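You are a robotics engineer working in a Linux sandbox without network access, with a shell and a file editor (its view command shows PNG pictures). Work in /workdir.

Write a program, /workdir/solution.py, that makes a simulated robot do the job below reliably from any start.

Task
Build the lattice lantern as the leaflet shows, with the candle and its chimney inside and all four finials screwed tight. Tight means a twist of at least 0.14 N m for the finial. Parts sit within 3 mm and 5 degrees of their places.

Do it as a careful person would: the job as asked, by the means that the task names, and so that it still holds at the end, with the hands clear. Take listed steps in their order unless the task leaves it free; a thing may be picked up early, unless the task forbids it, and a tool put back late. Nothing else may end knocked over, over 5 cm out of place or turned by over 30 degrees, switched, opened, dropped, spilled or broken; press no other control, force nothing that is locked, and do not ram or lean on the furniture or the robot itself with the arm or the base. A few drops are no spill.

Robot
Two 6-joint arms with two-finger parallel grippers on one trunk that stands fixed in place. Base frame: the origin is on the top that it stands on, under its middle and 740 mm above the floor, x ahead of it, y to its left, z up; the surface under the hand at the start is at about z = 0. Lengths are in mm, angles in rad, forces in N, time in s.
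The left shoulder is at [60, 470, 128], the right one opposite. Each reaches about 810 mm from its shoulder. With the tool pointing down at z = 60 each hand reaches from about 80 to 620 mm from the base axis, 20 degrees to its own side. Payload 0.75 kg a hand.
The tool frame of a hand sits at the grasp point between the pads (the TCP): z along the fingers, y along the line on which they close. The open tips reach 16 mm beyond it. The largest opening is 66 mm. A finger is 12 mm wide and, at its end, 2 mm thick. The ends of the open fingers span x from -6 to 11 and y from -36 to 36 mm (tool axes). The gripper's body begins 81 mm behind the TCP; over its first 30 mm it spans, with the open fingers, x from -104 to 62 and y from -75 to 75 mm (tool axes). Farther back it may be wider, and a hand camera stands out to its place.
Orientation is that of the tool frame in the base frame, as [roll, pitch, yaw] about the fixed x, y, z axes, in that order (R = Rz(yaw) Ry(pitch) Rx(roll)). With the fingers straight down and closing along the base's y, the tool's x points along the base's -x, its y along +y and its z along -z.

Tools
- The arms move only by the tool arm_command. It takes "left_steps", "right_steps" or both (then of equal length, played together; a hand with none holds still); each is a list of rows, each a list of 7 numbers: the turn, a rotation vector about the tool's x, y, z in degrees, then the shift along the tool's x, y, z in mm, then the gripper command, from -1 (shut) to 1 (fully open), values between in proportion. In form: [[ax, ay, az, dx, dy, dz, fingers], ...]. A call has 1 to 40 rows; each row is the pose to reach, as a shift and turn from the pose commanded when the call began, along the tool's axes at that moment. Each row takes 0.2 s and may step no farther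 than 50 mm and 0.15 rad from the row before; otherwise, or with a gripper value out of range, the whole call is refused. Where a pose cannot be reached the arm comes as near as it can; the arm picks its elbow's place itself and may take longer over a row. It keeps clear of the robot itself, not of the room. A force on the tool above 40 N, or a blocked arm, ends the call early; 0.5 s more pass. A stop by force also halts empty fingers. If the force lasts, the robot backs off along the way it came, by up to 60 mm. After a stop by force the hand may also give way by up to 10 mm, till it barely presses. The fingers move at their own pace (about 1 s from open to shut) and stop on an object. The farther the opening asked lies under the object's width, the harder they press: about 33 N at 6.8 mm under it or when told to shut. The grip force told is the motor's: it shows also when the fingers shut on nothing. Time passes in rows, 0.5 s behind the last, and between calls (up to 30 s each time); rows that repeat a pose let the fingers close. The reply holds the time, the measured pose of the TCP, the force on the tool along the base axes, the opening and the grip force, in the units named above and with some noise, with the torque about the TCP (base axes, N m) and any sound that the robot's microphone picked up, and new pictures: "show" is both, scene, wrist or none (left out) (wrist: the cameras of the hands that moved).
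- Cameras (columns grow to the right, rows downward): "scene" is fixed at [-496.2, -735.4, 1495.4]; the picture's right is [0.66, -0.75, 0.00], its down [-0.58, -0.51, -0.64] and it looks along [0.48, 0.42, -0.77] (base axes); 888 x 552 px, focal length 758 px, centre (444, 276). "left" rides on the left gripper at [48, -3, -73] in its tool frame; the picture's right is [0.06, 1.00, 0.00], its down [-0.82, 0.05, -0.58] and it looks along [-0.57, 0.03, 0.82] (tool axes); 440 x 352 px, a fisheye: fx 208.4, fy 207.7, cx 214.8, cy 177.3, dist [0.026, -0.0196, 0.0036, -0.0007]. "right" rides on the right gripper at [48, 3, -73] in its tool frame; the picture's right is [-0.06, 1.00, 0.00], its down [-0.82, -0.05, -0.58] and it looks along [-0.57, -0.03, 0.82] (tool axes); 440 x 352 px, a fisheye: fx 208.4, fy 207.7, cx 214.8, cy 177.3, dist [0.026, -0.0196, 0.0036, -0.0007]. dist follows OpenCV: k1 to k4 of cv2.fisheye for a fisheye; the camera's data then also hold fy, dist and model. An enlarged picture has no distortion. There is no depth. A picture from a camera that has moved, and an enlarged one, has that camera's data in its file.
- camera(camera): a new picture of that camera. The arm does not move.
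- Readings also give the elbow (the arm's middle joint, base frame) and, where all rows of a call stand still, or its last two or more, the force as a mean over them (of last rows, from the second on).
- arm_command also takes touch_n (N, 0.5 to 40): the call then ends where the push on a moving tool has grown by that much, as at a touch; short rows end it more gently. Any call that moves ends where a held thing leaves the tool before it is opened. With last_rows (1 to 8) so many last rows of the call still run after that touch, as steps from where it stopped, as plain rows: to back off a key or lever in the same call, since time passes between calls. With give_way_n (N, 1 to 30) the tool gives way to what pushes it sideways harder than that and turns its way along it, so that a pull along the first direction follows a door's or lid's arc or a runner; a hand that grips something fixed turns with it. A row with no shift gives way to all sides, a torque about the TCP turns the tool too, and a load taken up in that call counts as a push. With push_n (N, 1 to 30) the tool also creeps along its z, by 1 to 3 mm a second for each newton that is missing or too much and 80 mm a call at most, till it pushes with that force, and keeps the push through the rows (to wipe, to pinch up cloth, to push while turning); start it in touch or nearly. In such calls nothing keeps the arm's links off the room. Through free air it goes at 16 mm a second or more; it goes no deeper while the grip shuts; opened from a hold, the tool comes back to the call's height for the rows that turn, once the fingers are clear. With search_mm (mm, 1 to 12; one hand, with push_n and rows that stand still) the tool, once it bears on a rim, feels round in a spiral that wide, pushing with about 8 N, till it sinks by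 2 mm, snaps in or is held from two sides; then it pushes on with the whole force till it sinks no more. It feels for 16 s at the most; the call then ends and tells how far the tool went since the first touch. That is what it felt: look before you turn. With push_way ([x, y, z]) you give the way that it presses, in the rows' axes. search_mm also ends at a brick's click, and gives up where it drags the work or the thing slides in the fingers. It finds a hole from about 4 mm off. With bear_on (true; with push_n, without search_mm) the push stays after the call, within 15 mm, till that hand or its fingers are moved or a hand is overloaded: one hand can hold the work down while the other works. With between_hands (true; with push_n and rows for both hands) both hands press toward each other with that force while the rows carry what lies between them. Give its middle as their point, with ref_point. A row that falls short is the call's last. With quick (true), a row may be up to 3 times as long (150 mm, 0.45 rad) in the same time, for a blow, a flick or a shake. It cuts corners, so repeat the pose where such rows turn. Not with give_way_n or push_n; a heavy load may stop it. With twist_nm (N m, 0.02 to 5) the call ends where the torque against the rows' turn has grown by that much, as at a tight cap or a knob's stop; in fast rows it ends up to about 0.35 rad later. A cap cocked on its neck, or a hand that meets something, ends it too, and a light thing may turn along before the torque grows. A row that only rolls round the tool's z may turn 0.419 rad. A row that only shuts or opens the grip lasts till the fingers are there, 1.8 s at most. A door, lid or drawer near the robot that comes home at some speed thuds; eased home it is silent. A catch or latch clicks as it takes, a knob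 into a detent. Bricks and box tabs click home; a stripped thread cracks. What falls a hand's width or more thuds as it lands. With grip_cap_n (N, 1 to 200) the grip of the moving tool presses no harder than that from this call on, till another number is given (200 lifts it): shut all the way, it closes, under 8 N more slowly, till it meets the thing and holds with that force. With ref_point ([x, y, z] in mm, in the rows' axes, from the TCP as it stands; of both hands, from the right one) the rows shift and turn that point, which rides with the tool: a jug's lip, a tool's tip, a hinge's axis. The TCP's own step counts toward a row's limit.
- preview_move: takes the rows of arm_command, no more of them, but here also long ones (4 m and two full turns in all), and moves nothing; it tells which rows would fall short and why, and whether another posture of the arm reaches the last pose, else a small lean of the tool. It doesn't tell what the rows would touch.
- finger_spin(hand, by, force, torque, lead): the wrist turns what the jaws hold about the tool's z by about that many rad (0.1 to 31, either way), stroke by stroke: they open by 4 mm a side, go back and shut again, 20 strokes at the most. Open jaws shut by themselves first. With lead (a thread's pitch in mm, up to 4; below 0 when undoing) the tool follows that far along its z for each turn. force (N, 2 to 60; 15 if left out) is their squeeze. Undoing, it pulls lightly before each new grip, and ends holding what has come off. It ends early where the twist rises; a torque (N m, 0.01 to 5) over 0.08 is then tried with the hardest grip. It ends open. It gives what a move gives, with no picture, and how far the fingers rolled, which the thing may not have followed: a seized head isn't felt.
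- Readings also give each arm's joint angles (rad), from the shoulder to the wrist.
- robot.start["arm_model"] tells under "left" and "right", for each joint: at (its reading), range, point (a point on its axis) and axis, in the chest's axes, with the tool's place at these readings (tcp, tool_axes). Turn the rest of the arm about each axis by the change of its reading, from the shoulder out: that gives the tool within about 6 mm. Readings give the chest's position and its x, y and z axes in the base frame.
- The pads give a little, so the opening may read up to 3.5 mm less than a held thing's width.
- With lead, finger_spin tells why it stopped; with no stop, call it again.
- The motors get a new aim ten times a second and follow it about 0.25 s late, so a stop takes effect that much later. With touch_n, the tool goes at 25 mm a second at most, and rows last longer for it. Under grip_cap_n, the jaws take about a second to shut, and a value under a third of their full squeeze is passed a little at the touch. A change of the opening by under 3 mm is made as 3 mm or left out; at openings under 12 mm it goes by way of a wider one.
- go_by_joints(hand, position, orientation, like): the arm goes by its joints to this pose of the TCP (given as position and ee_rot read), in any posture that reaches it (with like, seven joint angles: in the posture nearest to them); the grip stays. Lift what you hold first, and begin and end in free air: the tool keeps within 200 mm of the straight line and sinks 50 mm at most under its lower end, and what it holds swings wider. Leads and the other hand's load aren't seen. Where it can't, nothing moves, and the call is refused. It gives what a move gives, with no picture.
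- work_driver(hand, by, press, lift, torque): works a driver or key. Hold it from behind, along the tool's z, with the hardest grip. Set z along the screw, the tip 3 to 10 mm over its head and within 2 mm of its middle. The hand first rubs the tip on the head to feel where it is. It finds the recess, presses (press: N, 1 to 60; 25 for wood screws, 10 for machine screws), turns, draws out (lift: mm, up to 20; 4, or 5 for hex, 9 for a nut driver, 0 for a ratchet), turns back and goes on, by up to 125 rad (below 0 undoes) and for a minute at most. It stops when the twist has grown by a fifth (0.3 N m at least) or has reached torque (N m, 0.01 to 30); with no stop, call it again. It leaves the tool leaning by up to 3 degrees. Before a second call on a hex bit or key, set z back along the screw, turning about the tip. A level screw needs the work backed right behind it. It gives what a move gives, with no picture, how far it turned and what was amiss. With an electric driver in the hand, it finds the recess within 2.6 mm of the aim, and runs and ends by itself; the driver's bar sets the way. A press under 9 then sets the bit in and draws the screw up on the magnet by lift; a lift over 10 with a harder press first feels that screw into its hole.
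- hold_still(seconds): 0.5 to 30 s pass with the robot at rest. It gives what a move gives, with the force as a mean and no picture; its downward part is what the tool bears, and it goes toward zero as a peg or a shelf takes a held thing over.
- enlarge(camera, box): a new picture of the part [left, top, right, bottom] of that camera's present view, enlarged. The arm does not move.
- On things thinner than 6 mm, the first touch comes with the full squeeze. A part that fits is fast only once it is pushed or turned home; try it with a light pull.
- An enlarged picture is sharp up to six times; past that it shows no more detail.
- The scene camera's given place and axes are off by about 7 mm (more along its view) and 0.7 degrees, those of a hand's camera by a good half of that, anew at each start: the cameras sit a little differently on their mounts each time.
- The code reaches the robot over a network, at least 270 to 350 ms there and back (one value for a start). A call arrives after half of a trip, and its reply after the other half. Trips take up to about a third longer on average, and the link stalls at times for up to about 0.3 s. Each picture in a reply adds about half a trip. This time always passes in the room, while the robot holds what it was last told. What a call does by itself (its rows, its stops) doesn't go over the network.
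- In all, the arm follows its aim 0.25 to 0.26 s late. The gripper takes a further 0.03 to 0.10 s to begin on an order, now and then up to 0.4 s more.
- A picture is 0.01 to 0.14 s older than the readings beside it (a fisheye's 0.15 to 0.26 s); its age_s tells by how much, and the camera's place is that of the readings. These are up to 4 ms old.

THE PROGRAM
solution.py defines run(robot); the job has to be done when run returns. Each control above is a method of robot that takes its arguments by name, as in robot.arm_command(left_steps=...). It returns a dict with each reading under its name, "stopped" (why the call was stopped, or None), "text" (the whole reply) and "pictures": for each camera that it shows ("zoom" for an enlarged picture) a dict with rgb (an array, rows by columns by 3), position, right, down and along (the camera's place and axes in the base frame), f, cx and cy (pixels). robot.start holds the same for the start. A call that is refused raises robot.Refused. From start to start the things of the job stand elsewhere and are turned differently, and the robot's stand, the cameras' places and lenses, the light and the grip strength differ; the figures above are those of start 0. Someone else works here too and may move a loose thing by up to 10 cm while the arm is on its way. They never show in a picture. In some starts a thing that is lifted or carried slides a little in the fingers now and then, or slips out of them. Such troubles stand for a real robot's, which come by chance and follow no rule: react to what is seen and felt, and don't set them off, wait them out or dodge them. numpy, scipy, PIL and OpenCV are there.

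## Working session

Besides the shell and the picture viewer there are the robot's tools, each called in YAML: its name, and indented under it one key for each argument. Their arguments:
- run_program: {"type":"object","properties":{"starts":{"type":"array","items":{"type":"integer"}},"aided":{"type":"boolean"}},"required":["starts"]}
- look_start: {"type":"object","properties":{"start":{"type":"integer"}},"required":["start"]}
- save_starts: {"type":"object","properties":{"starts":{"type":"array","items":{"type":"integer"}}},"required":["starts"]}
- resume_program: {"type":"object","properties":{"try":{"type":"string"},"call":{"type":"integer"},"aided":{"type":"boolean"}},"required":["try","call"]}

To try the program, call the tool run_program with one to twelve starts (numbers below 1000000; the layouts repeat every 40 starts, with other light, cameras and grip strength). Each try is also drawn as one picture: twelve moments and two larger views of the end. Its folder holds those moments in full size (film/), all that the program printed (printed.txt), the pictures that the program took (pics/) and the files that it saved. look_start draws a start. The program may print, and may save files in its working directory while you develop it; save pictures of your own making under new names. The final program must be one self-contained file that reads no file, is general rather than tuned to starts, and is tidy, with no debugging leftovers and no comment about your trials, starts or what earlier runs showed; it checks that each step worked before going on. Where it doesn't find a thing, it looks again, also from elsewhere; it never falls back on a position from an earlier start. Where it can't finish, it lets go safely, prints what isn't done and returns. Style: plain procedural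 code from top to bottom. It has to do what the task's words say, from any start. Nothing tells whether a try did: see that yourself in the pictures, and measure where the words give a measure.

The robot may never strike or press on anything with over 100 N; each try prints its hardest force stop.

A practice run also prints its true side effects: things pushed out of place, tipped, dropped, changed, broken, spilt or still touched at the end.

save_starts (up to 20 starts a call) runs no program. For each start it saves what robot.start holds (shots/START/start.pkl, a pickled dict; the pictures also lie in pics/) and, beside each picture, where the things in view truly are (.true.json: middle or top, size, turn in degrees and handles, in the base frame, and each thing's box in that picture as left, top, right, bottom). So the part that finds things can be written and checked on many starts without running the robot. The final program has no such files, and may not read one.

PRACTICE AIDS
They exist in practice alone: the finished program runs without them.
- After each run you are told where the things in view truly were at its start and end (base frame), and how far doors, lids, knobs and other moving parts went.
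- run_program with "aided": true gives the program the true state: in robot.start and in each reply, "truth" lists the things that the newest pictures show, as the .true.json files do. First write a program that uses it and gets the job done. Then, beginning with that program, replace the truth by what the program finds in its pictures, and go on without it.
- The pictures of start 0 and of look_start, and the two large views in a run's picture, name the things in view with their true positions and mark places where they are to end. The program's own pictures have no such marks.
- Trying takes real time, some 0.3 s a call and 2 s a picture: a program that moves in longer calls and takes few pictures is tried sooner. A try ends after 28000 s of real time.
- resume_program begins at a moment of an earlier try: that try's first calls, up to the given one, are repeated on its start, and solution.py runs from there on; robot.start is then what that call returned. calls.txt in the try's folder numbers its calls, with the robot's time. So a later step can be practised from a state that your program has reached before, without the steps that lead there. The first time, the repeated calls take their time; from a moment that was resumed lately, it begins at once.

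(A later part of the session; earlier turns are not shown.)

```bash
cd /workdir && cat src/a_math.py src/b_shapes.py
```

```text
from itertools import product

import cv2
import numpy as np
from scipy.optimize import least_squares
from scipy.spatial import ConvexHull
from scipy.spatial.transform import Rotation

UP = np.array([0.0, 0.0, 1.0])
HANDS = ("left", "right")
SIDE = {"left": 1, "right": -1}
OTHER = {"left": "right", "right": "left"}
CORNERS = ((1, 1), (-1, 1), (-1, -1), (1, -1))


# ---------------------------------------------------------------- poses (4 x 4 matrices, mm and rad)

def unit(v):
    return v / (length(v)[..., None] + 1e-12)


def length(v):
    return np.sqrt(np.einsum("...i,...i", v, v))


def pose(place=(0, 0, 0), axes=None):
    T = np.eye(4)
    T[:3, 3] = place
    if axes is not None:
        T[:3, :3] = axes
    return T


def shift(x=0.0, y=0.0, z=0.0):
    return pose((x, y, z))


def turn(x=0.0, y=0.0, z=0.0):
    return pose(axes=cv2.Rodrigues(np.array([x, y, z], float))[0])


def inverse(T):
    return pose(-T[:3, 3] @ T[:3, :3], T[:3, :3].T)


def apply(T, points):
    return np.asarray(points, float) @ T[:3, :3].T + T[:3, 3]


def nudged(T, step):
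    """T shifted by step[:3] and turned about its own origin by step[3:], both along the base axes."""
    return pose(T[:3, 3] + step[:3], turn(*step[3:])[:3, :3] @ T[:3, :3])


def difference(A, B):
    """The step that nudges B to A."""
    return np.r_[A[:3, 3] - B[:3, 3], Rotation.from_matrix(A[:3, :3] @ B[:3, :3].T).as_rotvec()]


def yaw_of(T):
    return np.arctan2(T[1, 0] - T[0, 1], T[0, 0] + T[1, 1])


def lean_of(T):
    return np.arccos(np.clip(T[2, 2], -1, 1))


# ---------------------------------------------------------------- shapes of the parts and of the robot

def block(x0, x1, y0, y1, z0, z1):
    return [(x, y, z) for x in (x0, x1) for y in (y0, y1) for z in (z0, z1)]


def drum(radius, z0, z1, x=0.0, y=0.0, sides=12):
    angles = np.arange(sides) * 2 * np.pi / sides
    return [(x + radius * np.cos(a), y + radius * np.sin(a), z) for a in angles for z in (z0, z1)]


def square(half, z, x=0.0, y=0.0):
    return [(x + a * half, y + b * half, z) for a, b in CORNERS]


def outline(points):
    return list(zip(points, points[1:] + points[:1]))


def lathe(profile, x=0.0, y=0.0):
    """The cones of a turned shape, from its (radius, height) pairs."""
    return [(x, y, *a, *b) for a, b in zip(profile, profile[1:])]


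def along(a, b, spacing):
    count = max(1, round(length(np.subtract(b, a)) / spacing))
    return np.asarray(a) + np.outer((np.arange(count) + 0.5) / count, np.subtract(b, a))


def solid(corners):
    """A convex solid: its planes, points along its edges and a sphere round it."""
    corners = np.array(corners, float)
    hull = ConvexHull(corners)
    points = [corners]
    for face, triangle in enumerate(hull.simplices):
        for k, neighbour in enumerate(hull.neighbors[face]):
            if face < neighbour and hull.equations[face, :3] @ hull.equations[neighbour, :3] < 0.999:
                a, b = corners[np.delete(triangle, k)]
                points.append(along(a, b, max(6, length(b - a) / 25)))
    middle = (corners.min(0) + corners.max(0)) / 2
    return {"planes": np.unique(hull.equations.round(5), axis=0), "points": np.insert(np.vstack(points), 3, 1, 1),
            "middle": np.r_[middle, 1], "radius": length(corners - middle).max(), "corners": corners}


def shape(solids, lines=(), rings=(), cones=(), spacing=3.0):
    """Solids for hiding and clearance; straight edges, circles (x, y, z, radius) and cones to look for."""
    points, ways = [np.zeros((0, 3))], [np.zeros((0, 3))]
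    for a, b in lines:
        points.append(along(a, b, spacing))
        ways.append(np.tile(unit(np.subtract(b, a)), (len(points[-1]), 1)))
    for x, y, z, radius in rings:
        angles = np.linspace(0, 2 * np.pi, max(12, round(2 * np.pi * radius / spacing)), endpoint=False)
        points.append(np.c_[x + radius * np.cos(angles), y + radius * np.sin(angles), z + 0 * angles])
        ways.append(np.c_[-np.sin(angles), np.cos(angles), 0 * angles])
    return {"solids": [solid(s) for s in solids], "corners": np.vstack(solids), "points": np.vstack(points),
            "ways": np.vstack(ways), "cones": cones, "spacing": spacing}


RODS = [(52.0 * a, 52.0 * b) for a, b in CORNERS]
ROD_TIP = 162.0
FINGER = [(-3.5, 8.5, 0, 1.5, 16), (-8.3, 12, 0.7, 8, 0), (-19, 20, 4.5, 22, -30), (-30, 30, 7, 26, -55),
          (-21, 21, 7, 26, -68)]
FINIAL_TOP = [(4.5, 12.5), (8.5, 19), (5.8, 26), (0.5, 30)]
LEAFLET = [(x + 0.57 * z, y, z) for x, y in ((490, -345), (510, 120), (620, 170), (700, -345)) for z in (0, 260)]
SHAPES = {
    "base": shape([block(-75, 75, -75, 75, 0, 22)] + [drum(2.6, 18, ROD_TIP, x, y, 6) for x, y in RODS],
                  outline(square(74.7, 22)) + [e for x, y in RODS for e in outline(square(11.4, 22, x, y))],
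                  [(0, 0, 26, 30.35), (0, 0, 26, 34.7)] + [(x, y, ROD_TIP, 1.6) for x, y in RODS],
                  [c for x, y in RODS for c in lathe([(2.35, 24), (2.35, ROD_TIP - 2)], x, y)]),
    "lantern": shape([block(-75, 75, -75, 75, 0, 22), block(-70, 70, -70, 70, 0, 185)]),
    "rod": shape([drum(2.6, 110, ROD_TIP, sides=6)], [], [(0, 0, ROD_TIP, 1.6)], lathe([(2.35, 24), (2.35, ROD_TIP - 2)])),
    "cup": shape([drum(30, 0, 10, sides=16), drum(1, 10, 18, sides=4)], [],
                 [(0, 0, 18, 29.5), (0, 0, 18, 26.75), (0, 0, 12, 19), (0, 0, 12, 16.5), (0, 0, 0, 29.7)],
                 lathe([(29.7, 0), (29.7, 18)]), 2),
    "candle": shape([drum(16, 0, 60)], [], [(0, 0, 0, 15.8), (0, 0, 60, 15.8)], lathe([(15.9, 0), (15.9, 60)]), 2),
    "wick": shape([drum(0.5, 60, 68, sides=4)], cones=lathe([(0.8, 61), (0.8, 67.5)]), spacing=0.5),
    "chimney": shape([drum(26, 0, 105, sides=16)], [], [(0, 0, 105, 26), (0, 0, 105, 24), (0, 0, 0, 26)],
                     lathe([(26, 0), (26, 105)]), 2),
    "post": shape([block(a * 3.4, a * 11, b * 3.4, b * 11, 0, 125) for a, b in CORNERS] + [block(-6, 6, -6, 6, 0, 125)],
                  [e for a, b in CORNERS for z in (0, 125) for e in outline(square(3.65, z, a * 7.1, b * 7.1))]
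                  + outline(square(2.95, 125))
                  + [((a * x, b * y, 0), (a * x, b * y, 125)) for a, b in CORNERS
                     for x, y in ((10.75, 10.75), (10.75, 3.45), (3.45, 10.75))], spacing=2.5),
    "panel": shape([block(-45.3, 45.3, -2.5, 2.5, 0, 118)],
                   [e for y in (-2.5, 2.5) for w, z in ((45, 0), (37, 8))
                    for e in outline([(-w, y, z), (w, y, z), (w, y, 118 - z), (-w, y, 118 - z)])]),
    "holder": shape([block(-35, 35, a * 3.3, a * 11.3, 0, 16) for a in (-1, 1)]),
    "frame": shape([block(-67, 67, a * 37, a * 67, 0, 12) for a in (-1, 1)]
                   + [block(a * 37, a * 67, -67, 67, 0, 12) for a in (-1, 1)],
                   [e for half in (66.6, 37) for z in (0, 12) for e in outline(square(half, z))],
                   [(x, y, 12, 3.45) for x, y in RODS]),
    "hood": shape([square(40, 6) + square(40, 8) + square(13, 29), drum(11, 29, 48), drum(12.5, 48, 51),
                   block(-35.5, 35.5, -35.5, 35.5, 0, 6)],
                  [e for half, z in ((40, 7.8), (35.3, 0), (13, 28.8)) for e in outline(square(half, z))]
                  + list(zip(square(40, 7.8), square(13, 28.8))),
                  [(0, 0, 50.5, 12.5), (0, 0, 48, 12.5), (0, 0, 29, 11)], lathe([(11, 29), (11, 48)]), 2),
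    "finial": shape([drum(11, 0, 10), [p for r, z in FINIAL_TOP for p in drum(r, z, z, sides=8)]], [],
                    [(0, 0, 0, 10.8), (0, 0, 9.8, 10.8), (0, 0, 0, 2.5)],
                    lathe([(10.8, 0), (10.8, 9.8)]) + lathe(FINIAL_TOP), 1),
    "board": shape([block(-148, 148, -375, 375, 0, 12)], outline([(147 * a, 374 * b, 12) for a, b in CORNERS]), spacing=8),
    "room": shape([block(-200, 900, -900, 900, -30, 0), drum(54, 0, 50), drum(24, 50, 700),
                   LEAFLET] + [drum(104, 0, 22, 60, y, 8) for y in (-470, 470)]
                  + [drum(62, 22, 82, 60, y, 8) for y in (-470, 470)] + [drum(45, 82, 160, 60, y, 8) for y in (-470, 470)]),
    "unknown": shape([block(100, 570, -550, 420, 0, 185)]),
    "upper arm": shape([block(-25, 25, -45, 45, 60, 250), block(-25, 85, -45, 45, 250, 325)]),
    "forearm": shape([block(0, 200, -40, 40, -40, 40), block(200, 320, -35, 35, -25, 25)]),
    "hand": shape([block(-20, 20, -75, 75, -96, -68), block(-36, 36, -22, 22, -130, -80), block(36, 62, -12, 12, -90, -69),
                   block(-22, 22, -28, 28, -215, -130), block(-106, -36, -22, 22, -135, -95)]),
    "finger+": shape([[p for x0, x1, y0, y1, z in FINGER for p in block(x0, x1, y0, y1, z, z)]]),
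    "finger-": shape([[p for x0, x1, y0, y1, z in FINGER for p in block(x0, x1, -y0, -y1, z, z)]]),
    "finger tips": shape([drum(1, -100, -99)],
                         [((x0, a * y0, z0), (x1, a * y1, z1)) for a in (-1, 1) for x0, y0, z0, x1, y1, z1 in
                          ((-1, 32.9, 16, 7.5, 32.9, 16), (-1.4, 33, 15, -5.5, 33.7, 0), (8.5, 35.9, 15, 12, 41, 0))],
                         spacing=1),
}
```

```bash
cd /workdir && cat src/c_vision.py src/d_arm.py
```

```text
# ---------------------------------------------------------------- pictures and the fitting of shapes to them

def camera_pose(picture):
    axes = np.array([picture["right"], picture["down"], picture["along"]], float).T
    return pose(picture["position"], Rotation.from_matrix(axes).as_matrix())


def make_view(picture, T):
    """A picture without distortion, ready for the search for edges; T is where its camera is believed to be."""
    return {"T": T, "f": picture["f"], "centre": np.array([picture["cx"], picture["cy"]]) - 0.5,
            "rgb": np.array(picture["rgb"], np.uint8), "maps": {}, "robot": []}


def smooth(image):
    return cv2.GaussianBlur(np.float32(image), (0, 0), 0.7)


def gradients(image, glass):
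    """How a picture changes along its rows and its columns; glass shows by its green tint more than by its shade."""
    image = smooth(image)
    if glass:
        red, green, _ = cv2.split(cv2.GaussianBlur(image, (0, 0), 0.8))
        image = np.dstack([0.3 * image, 3200 * (green - red) / (green + red + 40)])
    return [cv2.Sobel(image, -1, *order, scale=0.125) for order in ((1, 0), (0, 1))]


def project(view, points):
    local = apply(inverse(view["T"]), points)
    return view["centre"] + view["f"] * local[..., :2] / np.maximum(local[..., 2:], 1.0)


def rays(view, pixels):
    flat = (np.asarray(pixels, float) - view["centre"]) / view["f"]
    return unit(np.concatenate([flat, np.ones_like(flat[..., :1])], -1) @ view["T"][:3, :3].T)


def inside(view, pixels, margin=3):
    return np.all((pixels > margin) & (pixels < np.array(view["rgb"].shape[1::-1]) - 1 - margin), -1)


def sample(image, pixels):
    pixels = pixels.astype(np.float32)
    return cv2.remap(image, pixels[..., 0], pixels[..., 1], cv2.INTER_LINEAR, borderMode=cv2.BORDER_CONSTANT)


def contour(thing, eye):
    """Points on the edges and on the outline of a thing as seen from eye, with the direction of the edge at each."""
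    form = SHAPES[thing["kind"]]
    ex, ey, ez = apply(inverse(thing["T"]), eye)
    points, ways = [form["points"]], [form["ways"]]
    for x, y, r0, z0, r1, z1 in form["cones"]:
        cosine = (r0 + (r1 - r0) / (z1 - z0) * (ez - z0)) / (np.hypot(ex - x, ey - y) + 1e-6)
        for sign in (-1, 1) if abs(cosine) < 0.95 else ():
            angle = np.arctan2(ey - y, ex - x) + sign * np.arccos(cosine)
            a, b = [np.array([x + r * np.cos(angle), y + r * np.sin(angle), z]) for r, z in ((r0, z0), (r1, z1))]
            points.append(along(a, b, form["spacing"]))
            ways.append(np.tile(unit(b - a), (len(points[-1]), 1)))
    return apply(thing["T"], np.vstack(points)), np.vstack(ways) @ thing["T"][:3, :3].T


def hidden(eye, points, things):
    """Which of the points the things hide from eye."""
    covered = np.zeros(len(points), bool)
    for thing in [thing for thing in things if thing["kind"] not in ("chimney", "unknown")]:
        back = inverse(thing["T"])
        start = apply(back, eye)
        sight = apply(back, points) - start
        ways = unit(sight)
        for body in SHAPES[thing["kind"]]["solids"]:
            to_middle = body["middle"][:3] - start
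            near = np.flatnonzero(~covered & (to_middle @ to_middle - (ways @ to_middle) ** 2 < body["radius"] ** 2))
            if len(near):
                outside = body["planes"] @ np.r_[start, 1] + thing.get("shrink", 0.5)
                slope = sight[near] @ body["planes"][:, :3].T
                crossing = -outside / np.where(np.abs(slope) < 1e-9, 1e-9, slope)
                enter = np.where(slope < 0, crossing, 0).max(1)
                leave = np.where(slope >= 0, crossing, 1).min(1)
                covered[near] = np.maximum(enter, 22 / length(sight[near])) < np.minimum(leave, 1)
    return covered


def find_edges(view, thing, things, reach):
    """Look across the thing's visible contour, reach mm either way, for the strongest edges that run along it."""
    eye = view["T"][:3, 3]
    points, ways = contour(thing, eye)
    pixels = project(view, points)
    local = apply(inverse(view["T"]), points)
    keep = inside(view, pixels) & (local[:, 2] > 15) & (np.abs(np.sum(unit(points - eye) * ways, 1)) < 0.99)
    keep[keep] = ~hidden(eye, points[keep], things + view["robot"])
    if keep.sum() < 4:
        return None
    points, ways, pixels, local = points[keep], ways[keep], pixels[keep], local[keep]
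    stride = project(view, points + 0.1 * ways) - pixels
    tangent = unit(stride)
    normal = tangent[:, ::-1] * (1, -1)
    slope = np.c_[normal, -np.sum(normal * local[:, :2], 1) / local[:, 2]] * view["f"] / local[:, 2:]
    scale = length(slope)
    span = int(np.clip(reach * np.percentile(scale, 80), 4, 70))
    strip = pixels[:, None] + np.arange(-span, span + 1)[:, None] * normal[:, None]
    left, top, right, bottom = np.maximum(np.r_[strip.min((0, 1)) - 6, strip.max((0, 1)) + 7], 0).astype(int)
    dx, dy = [sum(sample(image, strip - (left, top) + k * tangent[:, None]) for k in (-2, 0, 2)) / 3
              for image in gradients(view["rgb"][top:bottom, left:right], thing["kind"] == "chimney")]
    across = length(dx * normal[:, None, :1] + dy * normal[:, None, 1:])
    clean = np.maximum(across - 1.5 * length(dx * tangent[:, None, :1] + dy * tangent[:, None, 1:]) - 0.7, 0)
    strength = clean / (clean + 2.5 + 0.04 * sample(view["rgb"], strip).mean(2))
    before, here, after = across[:, :-2], across[:, 1:-1], across[:, 2:]
    strength = strength[:, 1:-1] * ((here > before) & (here >= after))
    offset = np.arange(1 - span, span) + np.clip((after - before) / (2 * np.abs(2 * here - before - after) + 1e-6), -1, 1)
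    best = np.argsort(-strength, 1)[:, :6]
    return {"view": view, "thing": thing, "points": points, "slope": slope @ view["T"][:3, :3].T, "scale": scale,
            "offset": np.take_along_axis(offset, best, 1), "strength": np.take_along_axis(strength, best, 1),
            "weight": np.minimum(1, length(stride) * 10 * SHAPES[thing["kind"]]["spacing"] / 4)}


def freedom(members, spread, about=None, axes=None):
    """Things or views that may move as one: by about spread (three shifts, three turns), round the point about."""
    basis = np.kron(np.eye(2), np.eye(3) if axes is None else axes) * np.array(spread, float)
    basis = basis[:, np.flatnonzero(spread)]
    return {"members": members, "basis": basis, "moved": np.zeros(basis.shape[1]),
            "about": np.array(members[0]["T"][:3, 3] if about is None else about, float)}


def edge_slopes(edges, free):
    """How far, in pixels, each contour point goes across its edge for each of the free motions."""
    sign = sum((member is edges["thing"]) - (member is edges["view"]) for member in free["members"])
    return sign * np.c_[edges["slope"], np.cross(edges["points"] - free["about"], edges["slope"])] @ free["basis"]


def match(steps, slopes, offset, strength, blur):
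    """For each trial step and contour point: how well an edge matches it, and where that edge is."""
    score = strength * np.exp(-0.5 * ((offset - (steps @ slopes.T)[..., None]) / blur[:, None]) ** 2)
    return score.max(2), offset[np.arange(len(offset)), score.argmax(2)]


def fit(views, targets, things, frees, reaches=(6, 2.5, 1.5)):
    """Move what is free till the targets' contours lie on edges in the views. Gives the share that does, 0 to 1."""
    things = things + [t for t in targets if not any(t is other for other in things)]
    random = np.random.default_rng(0)
    for stage, reach in enumerate(reaches):
        found = [e for e in (find_edges(v, t, things, reach) for v in views for t in targets) if e]
        if not found:
            return 0.0
        offset, strength, weight, scale = [np.concatenate([e[key] for e in found])
                                           for key in ("offset", "strength", "weight", "scale")]
        slopes = np.vstack([np.hstack([edge_slopes(e, free) for free in frees]) for e in found])
        moved = np.concatenate([free["moved"] for free in frees])
        sharp = np.hypot(0.7, 0.25 * scale)
        steps = np.zeros((1, len(moved)))
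        if stage == 0 and reach > 3:
            few = slice(None, None, 1 + len(weight) // 300)
            trials = random.normal(size=(1200, len(moved))) * random.uniform(0.4, 1.3, (1200, 1))
            blur = np.hypot(sharp, 0.1 * reach * scale)[few]
            scores = match(trials, slopes[few], offset[few], strength[few], blur)[0] @ weight[few]
            steps = np.vstack([steps, trials[np.argsort(-scores)[:24]]])
        for blur in np.array([0.2, 0.15, 0.1, 0.07, 0.04, 0.02, 0, 0]) * reach:
            score, goal = match(steps, slopes, offset, strength, np.hypot(sharp, blur * scale))
            pull = slopes.T * (score * weight / (2 * np.hypot(sharp, blur * scale)) ** 2)[:, None]
            stiffness = pull @ slopes + np.eye(len(moved))
            steps = np.linalg.solve(stiffness, pull @ goal[..., None] - moved[:, None])[..., 0]
        score = match(steps, slopes, offset, strength, 1.3 * sharp)[0] * weight
        best = np.argmax(score.sum(1) / weight.sum() - 0.002 * length(steps + moved) ** 2)
        doubt, first = np.linalg.inv(stiffness[best]), 0
        for free in frees:
            own = slice(first, first + len(free["moved"]))
            step = free["basis"] @ steps[best, own]
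            motion = nudged(pose(free["about"]), step) @ pose(-free["about"])
            for member in free["members"]:
                member["T"] = motion @ member["T"]
            free.update(moved=free["moved"] + steps[best, own], about=free["about"] + step[:3],
                        doubt=np.sqrt(np.diag(free["basis"] @ doubt[own, own] @ free["basis"].T)))
            first = own.stop
    for item in views + targets:
        mine = np.concatenate([[item is e["view"] or item is e["thing"]] * len(e["weight"]) for e in found])
        item["seen"] = weight[mine].sum()
        item["support"] = score[best, mine].sum() / (item["seen"] + 3)
    return score[best].sum() / (weight.sum() + 3)
# ---------------------------------------------------------------- what the program knows, and the arms' geometry

CELL = {}
ARMS = {}
THINGS = []
ROOM = {"kind": "room", "T": np.eye(4)}
SHOULDERS = {hand: shift(60, 470 * SIDE[hand], 128) for hand in HANDS}
LIMITS = np.array([[-2.6, -1.5, 0.6, -2.8, 0.25, -2.95], [2.6, 1.1, 2.85, 2.8, 2.15, 2.95]])
LEVERS = np.array([550, 550, 450, 250, 250, 120])


class Setback(Exception):
    """A step did not work out as planned."""


def links(joints):
    """The poses of the upper arm, the forearm and the tool, as seen from the shoulder."""
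    upper = turn(z=joints[0]) @ turn(y=joints[1])
    fore = upper @ shift(59.55, 0, 300) @ turn(y=joints[2] - np.pi / 2) @ turn(x=joints[3])
    return upper, fore, fore @ shift(300) @ turn(y=joints[4] + np.pi / 2) @ turn(z=joints[5]) @ shift(z=199.8)


def joints_for(T):
    """The joint angles that bring the tool to T, as seen from the shoulder."""
    x, y, z = T[:3, 3] - 199.8 * T[:3, 2]
    bend = np.arccos(np.clip((x * x + y * y + z * z - 305.85 ** 2 - 300 ** 2) / (2 * 305.85 * 300), -1, 1))
    rise = np.arctan2(np.hypot(x, y), z) - np.arctan2(300 * np.sin(bend), 305.85 + 300 * np.cos(bend))
    wrist = turn(y=np.pi / 2 - rise - bend) @ turn(z=-np.arctan2(y, x)) @ T
    return np.array([np.arctan2(y, x), rise - 0.19595, bend + 0.19595, np.arctan2(wrist[1, 2], -wrist[2, 2]),
                     np.arccos(np.clip(wrist[0, 2], -1, 1)), np.arctan2(wrist[0, 1], -wrist[0, 0])])


def tool_pose(hand, joints=None):
    arm = ARMS[hand]
    return arm["stand"] @ links((arm["joints"] if joints is None else joints) + arm["zero"])[2]


def reach(hand, T, slack=0.0):
    """The joint readings at which the tool truly is at T, or None where it cannot get there."""
    joints = joints_for(inverse(ARMS[hand]["stand"]) @ T) - ARMS[hand]["zero"]
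    slack = slack * np.array([1, 1, 3, 2, 0.5, 1.3])
    return joints if np.all((joints > LIMITS[0] - slack) & (joints < LIMITS[1] + slack)) else None


def posture(hand, T):
    joints = reach(hand, T, 0.1)
    if joints is None:
        raise Setback(f"the {hand} hand does not reach that far")
    return joints


def arm_parts(hand, joints=None, width=None):
    arm = ARMS[hand]
    upper, fore, tool = [arm["stand"] @ T for T in links((arm["joints"] if joints is None else joints) + arm["zero"])]
    width = width or max(arm["width"], arm["opening"])
    return [{"kind": "upper arm", "T": upper}, {"kind": "forearm", "T": fore}, {"kind": "hand", "T": tool},
            {"kind": "finger+", "T": tool @ shift(y=width / 2)}, {"kind": "finger-", "T": tool @ shift(y=-width / 2)}]


def moving_parts(hand, joints=None):
    """The forearm, the hand and what it holds."""
    arm, parts = ARMS[hand], arm_parts(hand, joints)[1:]
    return parts + ([{"kind": arm["held"]["kind"], "T": parts[1]["T"] @ arm["grasp"]}] if arm["held"] else [])


def all_but(*left_out):
    return [thing for thing in THINGS if not any(thing is other for other in left_out)]


# ---------------------------------------------------------------- clearance and routes

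def bodies(things):
    """The solids of the things where they stand, gathered for gap()."""
    found = [(body, thing["T"], inverse(thing["T"])) for thing in things for body in SHAPES[thing["kind"]]["solids"]]
    planes = [body["planes"] @ back for body, _, back in found]
    return {"planes": planes, "all planes": np.vstack(planes), "firsts": np.cumsum([0] + [len(p) for p in planes[:-1]]),
            "points": [body["points"] @ T.T for body, T, _ in found],
            "middles": np.array([T @ body["middle"] for body, T, _ in found]),
            "radii": np.array([body["radius"] for body, _, _ in found])}


def gap(things, obstacles, enough=30.0):
    """The clearance between things and obstacles, up to enough; below zero where they overlap."""
    for thing in things:
        for body in SHAPES[thing["kind"]]["solids"]:
            middle = thing["T"] @ body["middle"]
            apart = np.maximum(np.maximum.reduceat(obstacles["all planes"] @ middle, obstacles["firsts"]),
                               length(obstacles["middles"] - middle) - obstacles["radii"])
            near = np.flatnonzero(apart - body["radius"] < enough)
            if len(near):
                points, planes = thing["T"] @ body["points"].T, body["planes"] @ inverse(thing["T"])
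            for k in near:
                enough = min(enough, (obstacles["planes"][k] @ points).max(0).min(),
                             (planes @ obstacles["points"][k].T).max(0).min())
    return enough


def between(start, goal, stride):
    return np.linspace(start, goal, 2 + int(length((goal - start) * LEVERS) / stride))[1:]


def route(hand, goal):
    """Postures that lead the arm, and what it holds, round everything else to the posture goal."""
    ends = [ARMS[hand]["joints"], goal]
    obstacles = bodies(all_but(ARMS[hand]["held"]) + arm_parts(OTHER[hand]))
    room = [gap(moving_parts(hand, end), obstacles) - 3 for end in ends]

    def clear(a, b):
        for joints in between(a, b, 20)[::-1]:
            needed = min([20] + [r + 0.12 * length((joints - end) * LEVERS) for r, end in zip(room, ends)])
            if gap(moving_parts(hand, joints), obstacles, needed) < needed:
                return False
        return True

    random = np.random.default_rng(CELL["calls"])
    trees = [[[end]] for end in ends]
    for attempt in range(900):
        spread = min(1.0, 0.1 + attempt / 100) * random.uniform(0.2, 1)
        via = ends[0] + np.clip(random.uniform(-0.4, 1.4), 0, 1) * (goal - ends[0])
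        via = np.clip(via + spread * random.normal([0, -0.5, -0.1, 0, 0, 0], [0.3, 0.3, 0.3, 0.4, 0.4, 0.6]), *LIMITS)
        via, joined = via if attempt else goal, []
        for tree in trees:
            branch = min(tree, key=lambda path: length((path[-1] - via) * LEVERS))
            if clear(branch[-1], via):
                tree.append(branch + [via])
                joined.append(tree[-1])
        if len(joined) == 2:
            rest, path = joined[0][1:] + joined[1][-2::-1], [ends[0]]
            while rest:
                k = next(k for k in reversed(range(len(rest))) if k == 0 or clear(path[-1], rest[k]))
                path, rest = path + [rest[k]], rest[k + 1:]
            return path[1:]
    raise Setback(f"no free way for the {hand} arm")


# ---------------------------------------------------------------- moving the arms

def take_readings(reply):
    CELL["calls"] += 1
    for hand, arm in ARMS.items():
        arm["read"] = pose(reply[f"{hand}_position"], Rotation.from_euler("xyz", reply[f"{hand}_ee_rot"]).as_matrix())
        arm.update(joints=joints_for(inverse(SHOULDERS[hand]) @ arm["read"]), width=reply[f"{hand}_width"],
                   twist=-arm["read"][:3, 2] @ reply[f"{hand}_wrist_torque"])
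        if arm["held"]:
            arm["held"]["T"] = tool_pose(hand) @ arm["grasp"]
    return reply


def fix_command(hand):
    """Give the arm an absolute pose, since rows count from the commanded pose and that is not reported."""
    arm = ARMS[hand]
    arm["command"] = shift(z=6) @ arm["read"]
    try:
        take_readings(CELL["robot"].go_by_joints(
            hand=hand, position=arm["command"][:3, 3].tolist(),
            orientation=Rotation.from_matrix(arm["command"][:3, :3]).as_euler("xyz").tolist()))
        arm["adrift"] = False
    except CELL["robot"].Refused:
        arm["command"] = arm["read"]


def lead_of(hand):
    """How far the joints' commands lie ahead of their readings."""
    return joints_for(inverse(SHOULDERS[hand]) @ ARMS[hand]["command"]) - ARMS[hand]["joints"]


def friction(joints):
    """The leads at which the joints begin to move backwards and forwards."""
    radius = length(apply(links(joints)[2], (0, 0, -140))[:2])
    return np.array([[-3, -8 - 0.08 * radius, -15, -5, -7, -4], [3, -3, 3, 5, 2, 4]]) / 1000


def commands_for(hand, path):
    """The poses to command for a path of postures: each leads by as much as the joints' friction holds back."""
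    last, poses = ARMS[hand]["joints"], []
    lead = np.clip(lead_of(hand), *friction(last) + np.outer([-1, 1], [0.004, 0.008, 0.008, 0.01, 0.008, 0.008]))
    for joints in path:
        step, last = joints - last, joints
        missing = np.where(step < 0, *friction(joints)) - lead
        most = np.abs(step) * np.where(missing * step > 0, [0.5, 3, 0.6, 0.3, 0.3, 0.3], 0.2)
        lead = lead + np.clip(missing, -most, most)
        poses.append(SHOULDERS[hand] @ links(joints + lead)[2])
    return poses


def send(hand, poses, **options):
    """Command the poses row by row; a stop on the way is a setback."""
    arm = ARMS[hand]
    arm["parked"] = False
    for batch in [poses[first:first + 40] for first in range(0, len(poses), 40)]:
        steps = [difference(inverse(arm["command"]) @ T, np.eye(4)) for T in batch]
        rows = [np.r_[np.degrees(step[3:]), step[:3], arm["opening"] / 33 - 1].tolist() for step in steps]
        reply = take_readings(CELL["robot"].arm_command(**{f"{hand}_steps": rows}, **options))
        if reply["stopped"] or any("out of reach" in key for key in reply):
            arm.update(command=arm["read"], adrift=True)
            raise Setback(reply["stopped"] or f"the {hand} arm fell short")
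        arm["command"] = batch[-1]


def follow(hand, path, stride=45):
    rows = [joints for a, b in zip([ARMS[hand]["joints"]] + path, path) for joints in
            np.linspace(a, b, 2 + int(max(length((b - a) * LEVERS) / stride, np.abs(b - a).max() / 0.12)))[1:]]
    poses = [ARMS[hand]["command"]]
    for T in commands_for(hand, rows):
        step = difference(T, poses[-1])
        count = 1 + int(max(length(step[:3]) / 49, length(step[3:]) / 0.148))
        poses += [nudged(poses[-1], step * k / count) for k in range(1, count + 1)]
    send(hand, poses[1:])


def way_up(hand, joints):
    """Postures straight above this one, up to where the hand is clear of the things round it, also when it opens."""
    things, others, path = bodies(all_but(ROOM, ARMS[hand]["held"])), bodies([ROOM] + arm_parts(OTHER[hand])), []
    while gap(moving_parts(hand, joints) + arm_parts(hand, joints, 66)[3:], things) < 20:
        joints = reach(hand, shift(z=10) @ tool_pose(hand, joints), 0.05)
        if joints is None or gap(moving_parts(hand, joints), others) < 0:
            break
        path.append(joints)
    return path


def travel(hand, goal, opening=66.0):
    """Go to a posture: slowly up into the open, across by a free way, and slowly down."""
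    arm = ARMS[hand]
    if arm["adrift"]:
        fix_command(hand)
    follow(hand, way_up(hand, arm["joints"]))
    arm["opening"] = arm["opening"] if arm["held"] else opening
    down = way_up(hand, goal)[::-1] + [goal]
    path = [arm["joints"]] + route(hand, down[0])
    follow(hand, [between(*path[:2], 15)[0], *path[1:-1], *between(*path[-2:], 10)[1:][-3:], *down])


def park(hand):
    arm = ARMS[hand]
    if not arm["parked"]:
        travel(hand, np.array([-0.1 * SIDE[hand], -0.6, 1.65, 0, 1.5, np.clip(arm["joints"][5], -1.6, 1.6)]))
        arm["parked"] = True


def park_both():
    for hand in sorted(HANDS, key=lambda hand: -ARMS[hand]["read"][2, 3]):
        park(hand)


def move_straight(hand, T, stride=15):
    """Move the tool to T along a line, and ease in at the end."""
    step, poses, left = difference(tool_pose(hand), T), [], 0.0
    distance = length(step[:3]) + 10 * stride * length(step[3:]) + 0.01
    while left < distance:
        poses.insert(0, nudged(T, step * left / distance))
        left += min(stride, 1.2 + left / 3)
    follow(hand, [posture(hand, S) for S in poses], 70)


def set_fingers(hand, opening, force=200):
    ARMS[hand]["opening"] = float(np.clip(opening, 0, 66))
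    send(hand, [ARMS[hand]["command"]] * 3, grip_cap_n=force)


def servo(hand, T, point, gain=0.7):
    """One small step of the tool towards T that cares most for where point (tool frame) lies sideways."""
    joints, offset = ARMS[hand]["joints"], pose(point)
    here = tool_pose(hand) @ offset
    care = np.array([1, 1, 0.5, 50, 50, 50])
    slopes = np.array([difference(tool_pose(hand, joints + 1e-3 * e) @ offset, here) * 1e3 * care for e in np.eye(6)]).T
    error = difference(T @ offset, here) * care
    step = np.linalg.solve(slopes.T @ slopes + 25 * np.eye(6), slopes.T @ error)
    if -0.025 < step[1] < 0:  # the shoulder does not rise by so little: the other joints make up for it
        step = np.linalg.solve(slopes.T @ slopes + np.diag([25, 1e9, 25, 25, 25, 25]), slopes.T @ error)
    follow(hand, [joints + gain * step])
```

```bash
cd /workdir && cat src/e_look.py src/f_search.py
```

```text
# ---------------------------------------------------------------- taking pictures

def camera_place(camera, joints=None):
    return CELL["scene"] if camera == "scene" else tool_pose(camera, joints) @ ARMS[camera]["mount"]


def lens_pixels(camera, T, points):
    """Where the points lie in a camera's whole picture, and which of them are in it."""
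    lens, local = CELL["lenses"][camera], apply(inverse(T), points)
    angle = np.arctan2(length(local[:, :2]), local[:, 2])
    if camera == "scene":
        radius = np.tan(angle)
    else:
        radius = angle * np.polyval([*lens["dist"][::-1], 1], angle ** 2)
    pixels = (lens["cx"], lens["cy"]) + lens["f"] * radius[:, None] * unit(local[:, :2])
    return pixels, (angle < 0.95) & np.all((pixels > 0) & (pixels < lens["rgb"].shape[1::-1]), 1)


def robot_parts():
    return [dict(part, shrink=-1.0) for hand in HANDS for part in arm_parts(hand)]


def snap(camera, points):
    """An enlarged picture round the points, as a list with one view, or with none where the camera misses them."""
    T, size = camera_place(camera), np.array(CELL["lenses"][camera]["rgb"].shape[1::-1])
    pixels, within = lens_pixels(camera, T, points)
    if not within.any():
        return []
    low, high = np.clip(pixels.min(0), 0, size), np.clip(pixels.max(0), 0, size)
    half = np.maximum((high - low) / 2, size[1] / 12)
    middle = np.clip((low + high) / 2, half, size - half)
    reply = CELL["robot"].enlarge(camera=camera, box=np.r_[middle - half, middle + half].round(1).tolist())
    CELL["calls"] += 1
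    return [dict(make_view(reply["pictures"]["zoom"], T), robot=robot_parts(), camera=camera,
                 believed=T, focus=np.mean(points, 0), range=length(np.mean(points, 0) - T[:3, 3]))]


def look_at(points, cameras):
    return [view for camera in cameras for view in snap(camera, points)]


def ball(centre, radius):
    return np.asarray(centre) + radius * unit(np.mgrid[-1:2, -1:2, -1:2].reshape(3, -1).T)


def middle_of(thing):
    corners = SHAPES[thing["kind"]]["corners"]
    return apply(thing["T"], (corners.min(0) + corners.max(0)) / 2)


def around(thing, margin):
    """Points that enclose a thing with a margin."""
    corners = apply(thing["T"], SHAPES[thing["kind"]]["corners"])
    return np.vstack([corners + margin * unit(corners - middle_of(thing)), middle_of(thing)])


def viewpoints(hand, target, distances, elevations, count=400):
    """Random postures from which the hand's camera sees target past its fingertips."""
    random = np.random.default_rng(CELL["calls"])
    for _ in range(count):
        T = (pose(target) @ turn(z=random.uniform(-np.pi, np.pi)) @ turn(y=np.pi / 2 + random.uniform(*elevations))
             @ turn(z=random.uniform(-np.pi, np.pi)) @ shift(z=-random.uniform(*distances)) @ turn(y=0.15)
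             @ pose(-ARMS[hand]["mount"][:3, 3]))
        joints = reach(hand, T, -0.05)
        if joints is not None and abs(joints[3]) < 1.7:
            yield joints


def comfort(joints):
    """Zero for a posture well within the arm's reach, and less near its limits."""
    return -30 * max(0, 1.0 - joints[2]) - 15 * max(0, 0.6 - joints[4]) - abs(joints[3]) ** 2 - 0.3 * abs(joints[5])


def watch(hand, focus, postures, distances=(150, 330), elevations=(0.3, 0.9)):
    """Bring an idle hand to where it has a free sight of the focus, clear of the other arm in these postures."""
    other = [part for joints in postures for part in moving_parts(OTHER[hand], joints)]
    obstacles, sights = bodies(THINGS + other), all_but(ARMS[OTHER[hand]]["held"]) + other[:4]
    first = unit((camera_place(OTHER[hand], postures[0])[:3, 3] - focus)[:2])

    def worth(joints):
        eye = camera_place(hand, joints)[:3, 3]
        room = gap(moving_parts(hand, joints), obstacles, 45)
        return (min(room - 45, 5 * (room - 30)) / 10 - 6 * hidden(eye, ball(focus, 25), sights).mean()
                + comfort(joints) / 3 - 2 * (unit((eye - focus)[:2]) @ first) ** 2 - length(eye - focus) / 60)

    travel(hand, max(viewpoints(hand, focus, distances, elevations, 1000), key=worth, default=ARMS[hand]["joints"]))


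# ---------------------------------------------------------------- calibration of arms and cameras on the lantern's base

ERRORS = np.r_[[7] * 3, [0.01] * 3, 0, 0.01, 0.01, 0.035, 0.035, 0.035, [4] * 3, [0.006] * 3]


def sighting(view, thing):
    """The camera's pose from a fitted thing, with a weight that tells how sure each part of that pose is."""
    edges = find_edges(view, thing, [thing], 1.5)
    slopes = edge_slopes(edges, freedom([view], [1] * 6, axes=thing["T"][:3, :3]))
    score = match(np.zeros((1, 6)), slopes, edges["offset"], edges["strength"], np.hypot(0.7, 0.25 * edges["scale"]))[0]
    doubt = np.linalg.inv(slopes.T * score * edges["weight"] @ slopes + 1e-3 * np.eye(6))
    doubt = 2 * doubt + np.diag([0.2] * 3 + [0.0007] * 3) ** 2
    return {"T": inverse(thing["T"]) @ view["T"], "weight": np.linalg.cholesky(np.linalg.inv(doubt)).T,
            "hand": view["camera"], "joints": ARMS[view["camera"]]["joints"], "of": thing["kind"]}


def adjust(sightings):
    """Find the base's place and each arm's stand, joint zeros and camera mount from the sightings that agree."""
    base = CELL["base"]
    guess = base["T"]

    def misfit(x):
        base["T"] = nudged(guess, np.array([40 * x[0], 40 * x[1], 0, 0, 0, 0.1 * x[2]]))
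        for (hand, arm), errors in zip(ARMS.items(), x[3:].reshape(2, -1) * ERRORS):
            arm.update(stand=nudged(SHOULDERS[hand], errors[:6]), zero=errors[6:12],
                       mount=nudged(arm["given mount"], errors[12:]))
        expected = [inverse(base["T"]) @ camera_place(s["hand"], s["joints"]) if s["of"] == "base"
                    else ARMS[s["hand"]]["mount"] for s in sightings]
        return np.concatenate([x] + [s["weight"] @ difference(s["T"], T) for s, T in zip(sightings, expected)])

    while sightings:
        best = least_squares(misfit, np.zeros(3 + 2 * len(ERRORS)), x_scale=100, ftol=1e-3).x
        misfits = length(misfit(best)[len(best):].reshape(-1, 6))
        if misfits.max() < 9:
            break
        sightings = [s for s, miss in zip(sightings, misfits) if miss < misfits.max()]
    return sightings


def calibrate():
    """Look at the base and at the fingertips from several postures, since the readings are millimetres off."""
    base, sightings = CELL["base"], []
    for hand in HANDS:
        obstacles = bodies(THINGS + arm_parts(OTHER[hand]))
        choices = [joints for joints in viewpoints(hand, middle_of(base), (280, 380), (0.8, 1.5), 1500)
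                   if gap(moving_parts(hand, joints), obstacles) >= 30]
        chosen = [min(choices, key=lambda joints: length(joints[3:] - (0, 1.3, 0)))]
        for _ in range(6):
            chosen.append(max(choices, key=lambda joints: length((chosen - joints) * (2, 1, 1, 1, 1.5, 0.8)).min()))
        for joints in sorted(chosen, key=lambda joints: joints[5]):
            travel(hand, joints)
            rough = sum(s["hand"] == hand and s["of"] == "base" for s in sightings) < 2
            for view in snap(hand, around(base, 40 if rough else 12)):
                if rough:
                    fit([view], [base], [], [freedom([view], [12, 12, 8, 0.035, 0.035, 0.035])], (45, 12, 4))
                if fit([view], [base], [], [freedom([view], [4, 4, 4, 0.025, 0.025, 0.025], middle_of(base))],
                       (12, 4, 2, 1.5)) > 0.35:
                    sightings.append(sighting(view, base))
            tips = {"kind": "finger tips", "T": tool_pose(hand)}
            for view in snap(hand, apply(tips["T"], block(-10, 20, -48, 48, 0, 20))) if rough else []:
                view["robot"] = []
                if fit([view], [tips], [], [freedom([view], [4, 4, 4, 0.005, 0.005, 0.005])], (12, 3, 1.5)) > 0.45:
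                    sightings.append(sighting(view, tips))
            agreed = adjust(sightings)
        if sum(s["hand"] == hand for s in agreed) < 5:
            raise Setback(f"the {hand} camera did not make out the base")
        park(hand)
    for view in snap("scene", around(base, 45)):
        fit([view], [base], [], [freedom([view], [15, 15, 15, 0.012, 0.012, 0.012], middle_of(base))], (45, 10, 3))
        fit([view], [base], [], [freedom([view], [8, 8, 8, 0.01, 0.01, 0.01], middle_of(base))], (20, 6, 2, 1.5))
        CELL["scene"] = view["T"]




# ---------------------------------------------------------------- finding things

WORK_AREA = np.array([[50.0, -550.0], [570.0, 420.0]])
UNKNOWN = {"kind": "unknown", "T": np.eye(4)}
COUNTS = {"frame": 1, "hood": 1, "post": 4, "cup": 1, "candle": 1, "panel": 4, "chimney": 1, "finial": 4}
TINTS = {"candle": (1, -1, 0), "finial": (0, 1, -1)}
RESTS = {  # the ways a thing can rest: its lean in degrees, the turn after which it looks the same, steps in that turn
    "base": [(0, 90, 24)], "frame": [(0, 90, 24)], "hood": [(0, 90, 15)], "cup": [(0, 360, 1)],
    "candle": [(0, 360, 1), (90, 180, 18)], "chimney": [(0, 360, 1), (90, 180, 24)],
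    "post": [(0, 90, 6), (90, 180, 36)], "panel": [(0, 180, 30)],
    "finial": [(0, 360, 1), (102, 360, 20), (140, 360, 12)]}


def ground(points):
    """The height of the table, or of the board where that lies under the points."""
    if "board" not in CELL:
        return np.full(len(points), 12.0)
    local = (points[:, :2] - CELL["board"]["T"][:2, 3]) @ CELL["board"]["T"][:2, :2]
    return 12.0 * np.all(np.abs(local) < SHAPES["board"]["corners"].max(0)[:2], 1)


def unexplained(view, known):
    """The pixels that show none of the known things, and are not on the picture's border."""
    free = np.pad(np.ones(view["rgb"].shape[:2], np.uint8)[2:, 2:], 1)
    for thing in known + view["robot"]:
        for body in SHAPES[thing["kind"]]["solids"]:
            points = apply(thing["T"], body["points"][:, :3])
            points = points[apply(inverse(view["T"]), points)[:, 2] > 20]
            if len(points) > 2 and points[:, 2].max() > 14 and thing is not UNKNOWN:
                hull = cv2.convexHull(project(view, points).round().astype(np.int32))
                cv2.polylines(cv2.fillConvexPoly(free, hull, 0), [hull], True, 0, 5)
    return free > 0


def edge_maps(view, glass):
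    """For eight directions, how much each pixel speaks for an edge, as an odd number."""
    size = 1 + 2 * max(1, round(1.3 * view["f"] / view["range"]))
    if glass not in view["maps"]:
        maps, floor, (dx, dy) = [], 2.5 + 0.04 * smooth(view["rgb"]).mean(2), gradients(view["rgb"], glass)
        for angle in np.arange(8) * np.pi / 8:
            cos, sin = float(np.cos(angle)), float(np.sin(angle))
            clean = np.maximum(length(dx * sin - dy * cos) - 1.5 * length(dx * cos + dy * sin) - 0.7, 0)
            maps.append(cv2.blur(cv2.dilate(clean / (clean + floor), np.ones((size, size))), (3, 3)))
        clutter = cv2.blur(sum(maps) / 8, (3 * size, 3 * size))
        view["maps"] = {glass: np.array([(100 * (edges - 0.6 * clutter) - 15).astype(np.int8) | 1 for edges in maps])}
    return view["maps"][glass]


def clues(view, kind, known):
    """The edges, and the small patches in the colour of this kind of thing, that no known thing accounts for."""
    free, colour = unexplained(view, known), np.zeros((1, 1), np.float32)
    if kind in TINTS:
        tint = np.log(smooth(view["rgb"]) + 12) @ np.float32(TINTS[kind])
        tinted = np.float32(free & (tint > np.percentile(np.append(tint[free], 0), 70) + 0.35))
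        near, wide = [cv2.blur(tinted, (1 + int(size * view["f"] / view["range"]),) * 2) for size in (24, 90)]
        colour = 0.7 * (near - wide)
    return edge_maps(view, kind == "chimney") * free, colour


def evidence(view, maps, colour, thing, shifts):
    """How much the view speaks for the thing after each of the small shifts, and how much of it is then in sight."""
    eye, middle = view["T"][:3, 3], middle_of(thing)
    points, ways = contour(thing, eye)
    few = np.arange(0, len(points), 1 + len(points) // 100)
    few = few[~hidden(eye, points[few], [thing])]
    pixels = project(view, points[few])
    strides = project(view, points[few] + ways[few]) - pixels
    bins = np.round(np.arctan2(strides[:, 1], strides[:, 0]) * 8 / np.pi).astype(np.int32) % 8
    cells, cell = np.unique(np.round((points[few] - middle) / (50, 50, 20)), axis=0, return_inverse=True)
    anchors = middle + cells[:, None] * (50, 50, 20)
    moved = project(view, anchors + shifts) - project(view, anchors)
    columns, rows = [np.clip(moved[..., k].round().astype(np.int32)[cell.ravel()] + pixels[:, k, None].round().astype(np.int32),
                             0, maps.shape[2 - k] - 1) for k in (0, 1)]
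    values = maps.take((bins[:, None] * maps.shape[1] + rows) * maps.shape[2] + columns)
    tint = sample(colour, project(view, middle + shifts)[None])[0]
    return [values.sum(0) / (100 * len(few) + 1) + tint, np.count_nonzero(values, 0) / (len(few) + 1)]


def resting_turns(kind):
    return [turn(z=np.radians((k - steps // 2) * period / steps)) @ turn(x=np.radians(lean))
            for lean, period, steps in RESTS[kind] for k in range(steps)]


def search(kind, views, known, centres, turns, pitch):
    """Poses of a thing that rests near one of the centres in one of the turns, the likeliest first."""
    grid = np.mgrid[-12 * pitch:12.5 * pitch:pitch, -12 * pitch:12.5 * pitch:pitch, 0:13:6].reshape(3, -1).T
    maps, found = [clues(view, kind, known) for view in views], []
    for centre, R in product(centres, turns):
        centred = pose(-middle_of({"kind": kind, "T": R})) @ R
        low = apply(centred, SHAPES[kind]["corners"]).min(0)
        levels = [ground(grid[:, :2] + centre + low[:2] * corner) for corner in CORNERS]
        shifts = grid[(grid[:, 2] >= np.min(levels, 0)) & (grid[:, 2] <= np.max(levels, 0))]
        thing = {"kind": kind, "T": shift(*centre, -low[2]) @ centred}
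        total = np.zeros((2, len(shifts)))
        for view, (edges, colour) in zip(views, maps):
            if length(view["focus"][:2] - centre) < 230 and inside(view, project(view, (*centre, -low[2])), -60):
                total += evidence(view, edges, colour, thing, shifts)
        scores = total[0] / (total[1] + 1)
        for _ in range(2):
            best = scores.argmax()
            found.append({"kind": kind, "T": pose(shifts[best]) @ thing["T"], "score": scores[best]})
            scores[length(shifts - shifts[best]) < 18] = -9
    return sorted(found, key=lambda guess: -guess["score"])


def distinct(guesses, count, apart):
    """The first few guesses that lie apart from all earlier ones."""
    chosen = []
    for guess in guesses:
        if len(chosen) < count and all(length(middle_of(guess) - middle_of(other)) > apart for other in chosen):
            chosen.append(guess)
    return chosen


def patches(area, size):
    """The middles of squares of that size that cover the area."""
    xs, ys = [along([low], [high], (high - low) / np.ceil((high - low) / size))[:, 0] for low, high in np.transpose(area)]
    return [(x, y) for y in ys for x in xs]


def unsure(views):
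    """Leave the views the small error that calibration does not take away."""
    return [freedom([view], [0.4] * 3 + [0.0015] * 3, view["focus"]) for view in views]


def refit(views, targets, frees, reaches, left_out=None):
    """Fit the targets among all known things, and leave the views where they were believed to be."""
    support = fit(views, targets, all_but(left_out), frees + unsure(views), reaches)
    for view in views:
        view["T"] = view["believed"]
    return support


def pin_down(guess, views):
    """The best fitting pose close to a guess, also among poses that lean over the board's edge."""
    kind, centre, random = guess["kind"], middle_of(guess), np.random.default_rng(CELL["calls"])
    views = [view for view in views if inside(view, project(view, centre), -20)]
    turns = resting_turns(kind) + [pose(axes=guess["T"][:3, :3])]
    if np.ptp(ground(around(guess, 8))) > 0:
        most = 0.9 if kind == "finial" else 0.4
        turns += [turn(*np.eye(3)[k % 2] * random.uniform(-most, most)) @ turns[random.integers(len(turns))]
                  for k in range(6 * len(turns) + 20)]
    guesses = search(kind, views, all_but(guess), [centre[:2]], turns, 1.2)[:5]
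    for thing in guesses:
        free = freedom([thing], [1.5, 1.5, 1.5, 0.04, 0.04, 0.08], middle_of(thing))
        thing["support"] = refit(views, [thing], [free], (3, 2, 1.5), guess)
    return max(guesses, key=lambda thing: thing["support"])


def end_for_end(thing):
    return thing["T"] @ shift(z=SHAPES[thing["kind"]]["corners"][:, 2].max()) @ turn(x=np.pi)


def inspect(guess, views):
    """Look at a guess from close by; on a lying candle, also for the end that has the wick."""
    hand = "left" if middle_of(guess)[1] > 0 else "right"
    park(OTHER[hand])
    watch(hand, middle_of(guess), [ARMS[OTHER[hand]]["joints"]], (280, 420), (0.8, 1.5))
    close = snap(hand, around(guess, 30))
    thing = pin_down(guess, close + views)
    if thing["kind"] == "candle" and lean_of(thing["T"]) > 1:
        wicks = [{"kind": "wick", "T": T, "candle": T} for T in (thing["T"], end_for_end(thing))]
        for wick in wicks:
            wick["support"] = fit(close + views, [wick], [thing], [freedom([wick], [0.7, 0.7, 0, 0, 0, 0])], (2,))
        log('WICK', [w['support'] for w in wicks])
        thing["T"] = max(wicks, key=lambda wick: wick["support"])["candle"]
    return thing


def missing(kind):
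    return COUNTS[kind] - sum(thing["kind"] == kind for thing in THINGS)


def has_room(thing):
    others = [other for other in THINGS if other["kind"] in RESTS]
    return gap([thing], bodies(others)) > -4 and all(length(middle_of(thing) - middle_of(other)) > 14 for other in others)


def is_sure(thing):
    return thing["support"] > (0.33 if thing["kind"] == "chimney" else 0.42)


def identify(kind, views, area):
    """Add to the known things those of a kind that the views show within the area."""
    turns = resting_turns(kind)[:6 if kind == "post" and missing(kind) > 2 else None]
    for guess in distinct(search(kind, views, THINGS, patches(area, 100), turns, 4), missing(kind) + 3, 22):
        if not missing(kind) or guess["score"] < (0.22 if kind in TINTS else 0.1):
            break
        first = thing = pin_down(guess, views)
        if thing["support"] > 0.28 and has_room(thing):
            if thing["support"] < 0.5 or lean_of(thing["T"]) > 1 or kind == "finial":
                thing = inspect(thing, views)
            log('ID', kind, middle_of(thing).round(), 'lean %d sc %.2f %.2f s %.2f -> %.2f' % (np.degrees(lean_of(thing['T'])), guess['score'], thing['score'], first['support'], thing['support']))
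            if is_sure(thing) and has_room(thing):
                THINGS.append(thing)


def find_board(views):
    boards = [{"kind": "board", "T": shift(*CELL["base"]["T"][:2, 3] + (x, y))} for x in (-20, -80, 40) for y in (0, -60, 60)]
    for board in boards:
        board["support"] = fit(views, [board], THINGS, [freedom([board], [15, 15, 0, 0, 0, 0.015])], (35, 8, 3))
        if board["support"] > 0.35:
            break
    CELL["board"] = max(boards, key=lambda board: board.get("support", 0))
    THINGS.append(CELL["board"])


def look_down(hand, target):
    obstacles = bodies(THINGS)
    choices = [joints for joints in viewpoints(hand, target, (330, 420), (0.9, 1.5), 1500)
               if gap(moving_parts(hand, joints), obstacles) >= 30]
    travel(hand, min(choices, key=lambda joints: abs(joints[5]) + abs(joints[3]) + 3 * tool_pose(hand, joints)[2, 2],
                     default=ARMS[hand]["joints"]))


def find_base():
    for hand in HANDS:
        look_down(hand, (340, 0, 0))
        for view in snap(hand, block(200, 500, -160, 160, 0, 100)):
            guesses = distinct(search("base", [view], [], patches([[200, -200], [500, 200]], 100), resting_turns("base"), 4), 3, 12)
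            for base in guesses:
                base["support"] = fit([view], [base], [], [freedom([base], [4, 4, 10, 0.04, 0.04, 0.04])], (22, 8, 3, 2))
            base = max(guesses, key=lambda guess: guess["support"])
            if base["support"] > 0.45:
                CELL["base"] = {"kind": "base", "T": shift(*base["T"][:2, 3], 12) @ turn(z=yaw_of(base["T"]))}
                return
        park(hand)
    raise Setback("the lantern's base is not to be seen")


def survey(area):
    """Pictures of an area, from the fixed camera and from the hands."""
    park_both()
    views = [view for x, y in patches(area, 270) for view in snap("scene", square(140, 30, x, y))]
    for x, y in patches(area, 200):
        hand = "left" if y > 0 else "right"
        park(OTHER[hand])
        look_down(hand, (x, y, 30))
        views += snap(hand, square(110, 40, x, y))
    return views


def look_for(kinds, areas):
    """Search one area after the other, with the hands kept high, till no thing of these kinds is missing."""
    park_both()
    THINGS[:] = all_but(UNKNOWN) + [UNKNOWN]
    try:
        for area in areas:
            views = survey(area) if any(map(missing, kinds)) else []
            if "board" not in CELL:
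                find_board(views)
            for kind in filter(missing, kinds):
                identify(kind, views, area)
    finally:
        THINGS[:] = all_but(UNKNOWN)


def find_again(thing):
    """Search for a thing that has been moved or has fallen, first near the place where it last was."""
    if "seat" in thing:
        del thing.pop("seat")["part"]
    THINGS[:] = all_but(thing)
    centre = np.clip(middle_of(thing)[:2], WORK_AREA[0] + 100, WORK_AREA[1] - 100)
    look_for([thing["kind"]], [(centre - 130, centre + 130), WORK_AREA])
```

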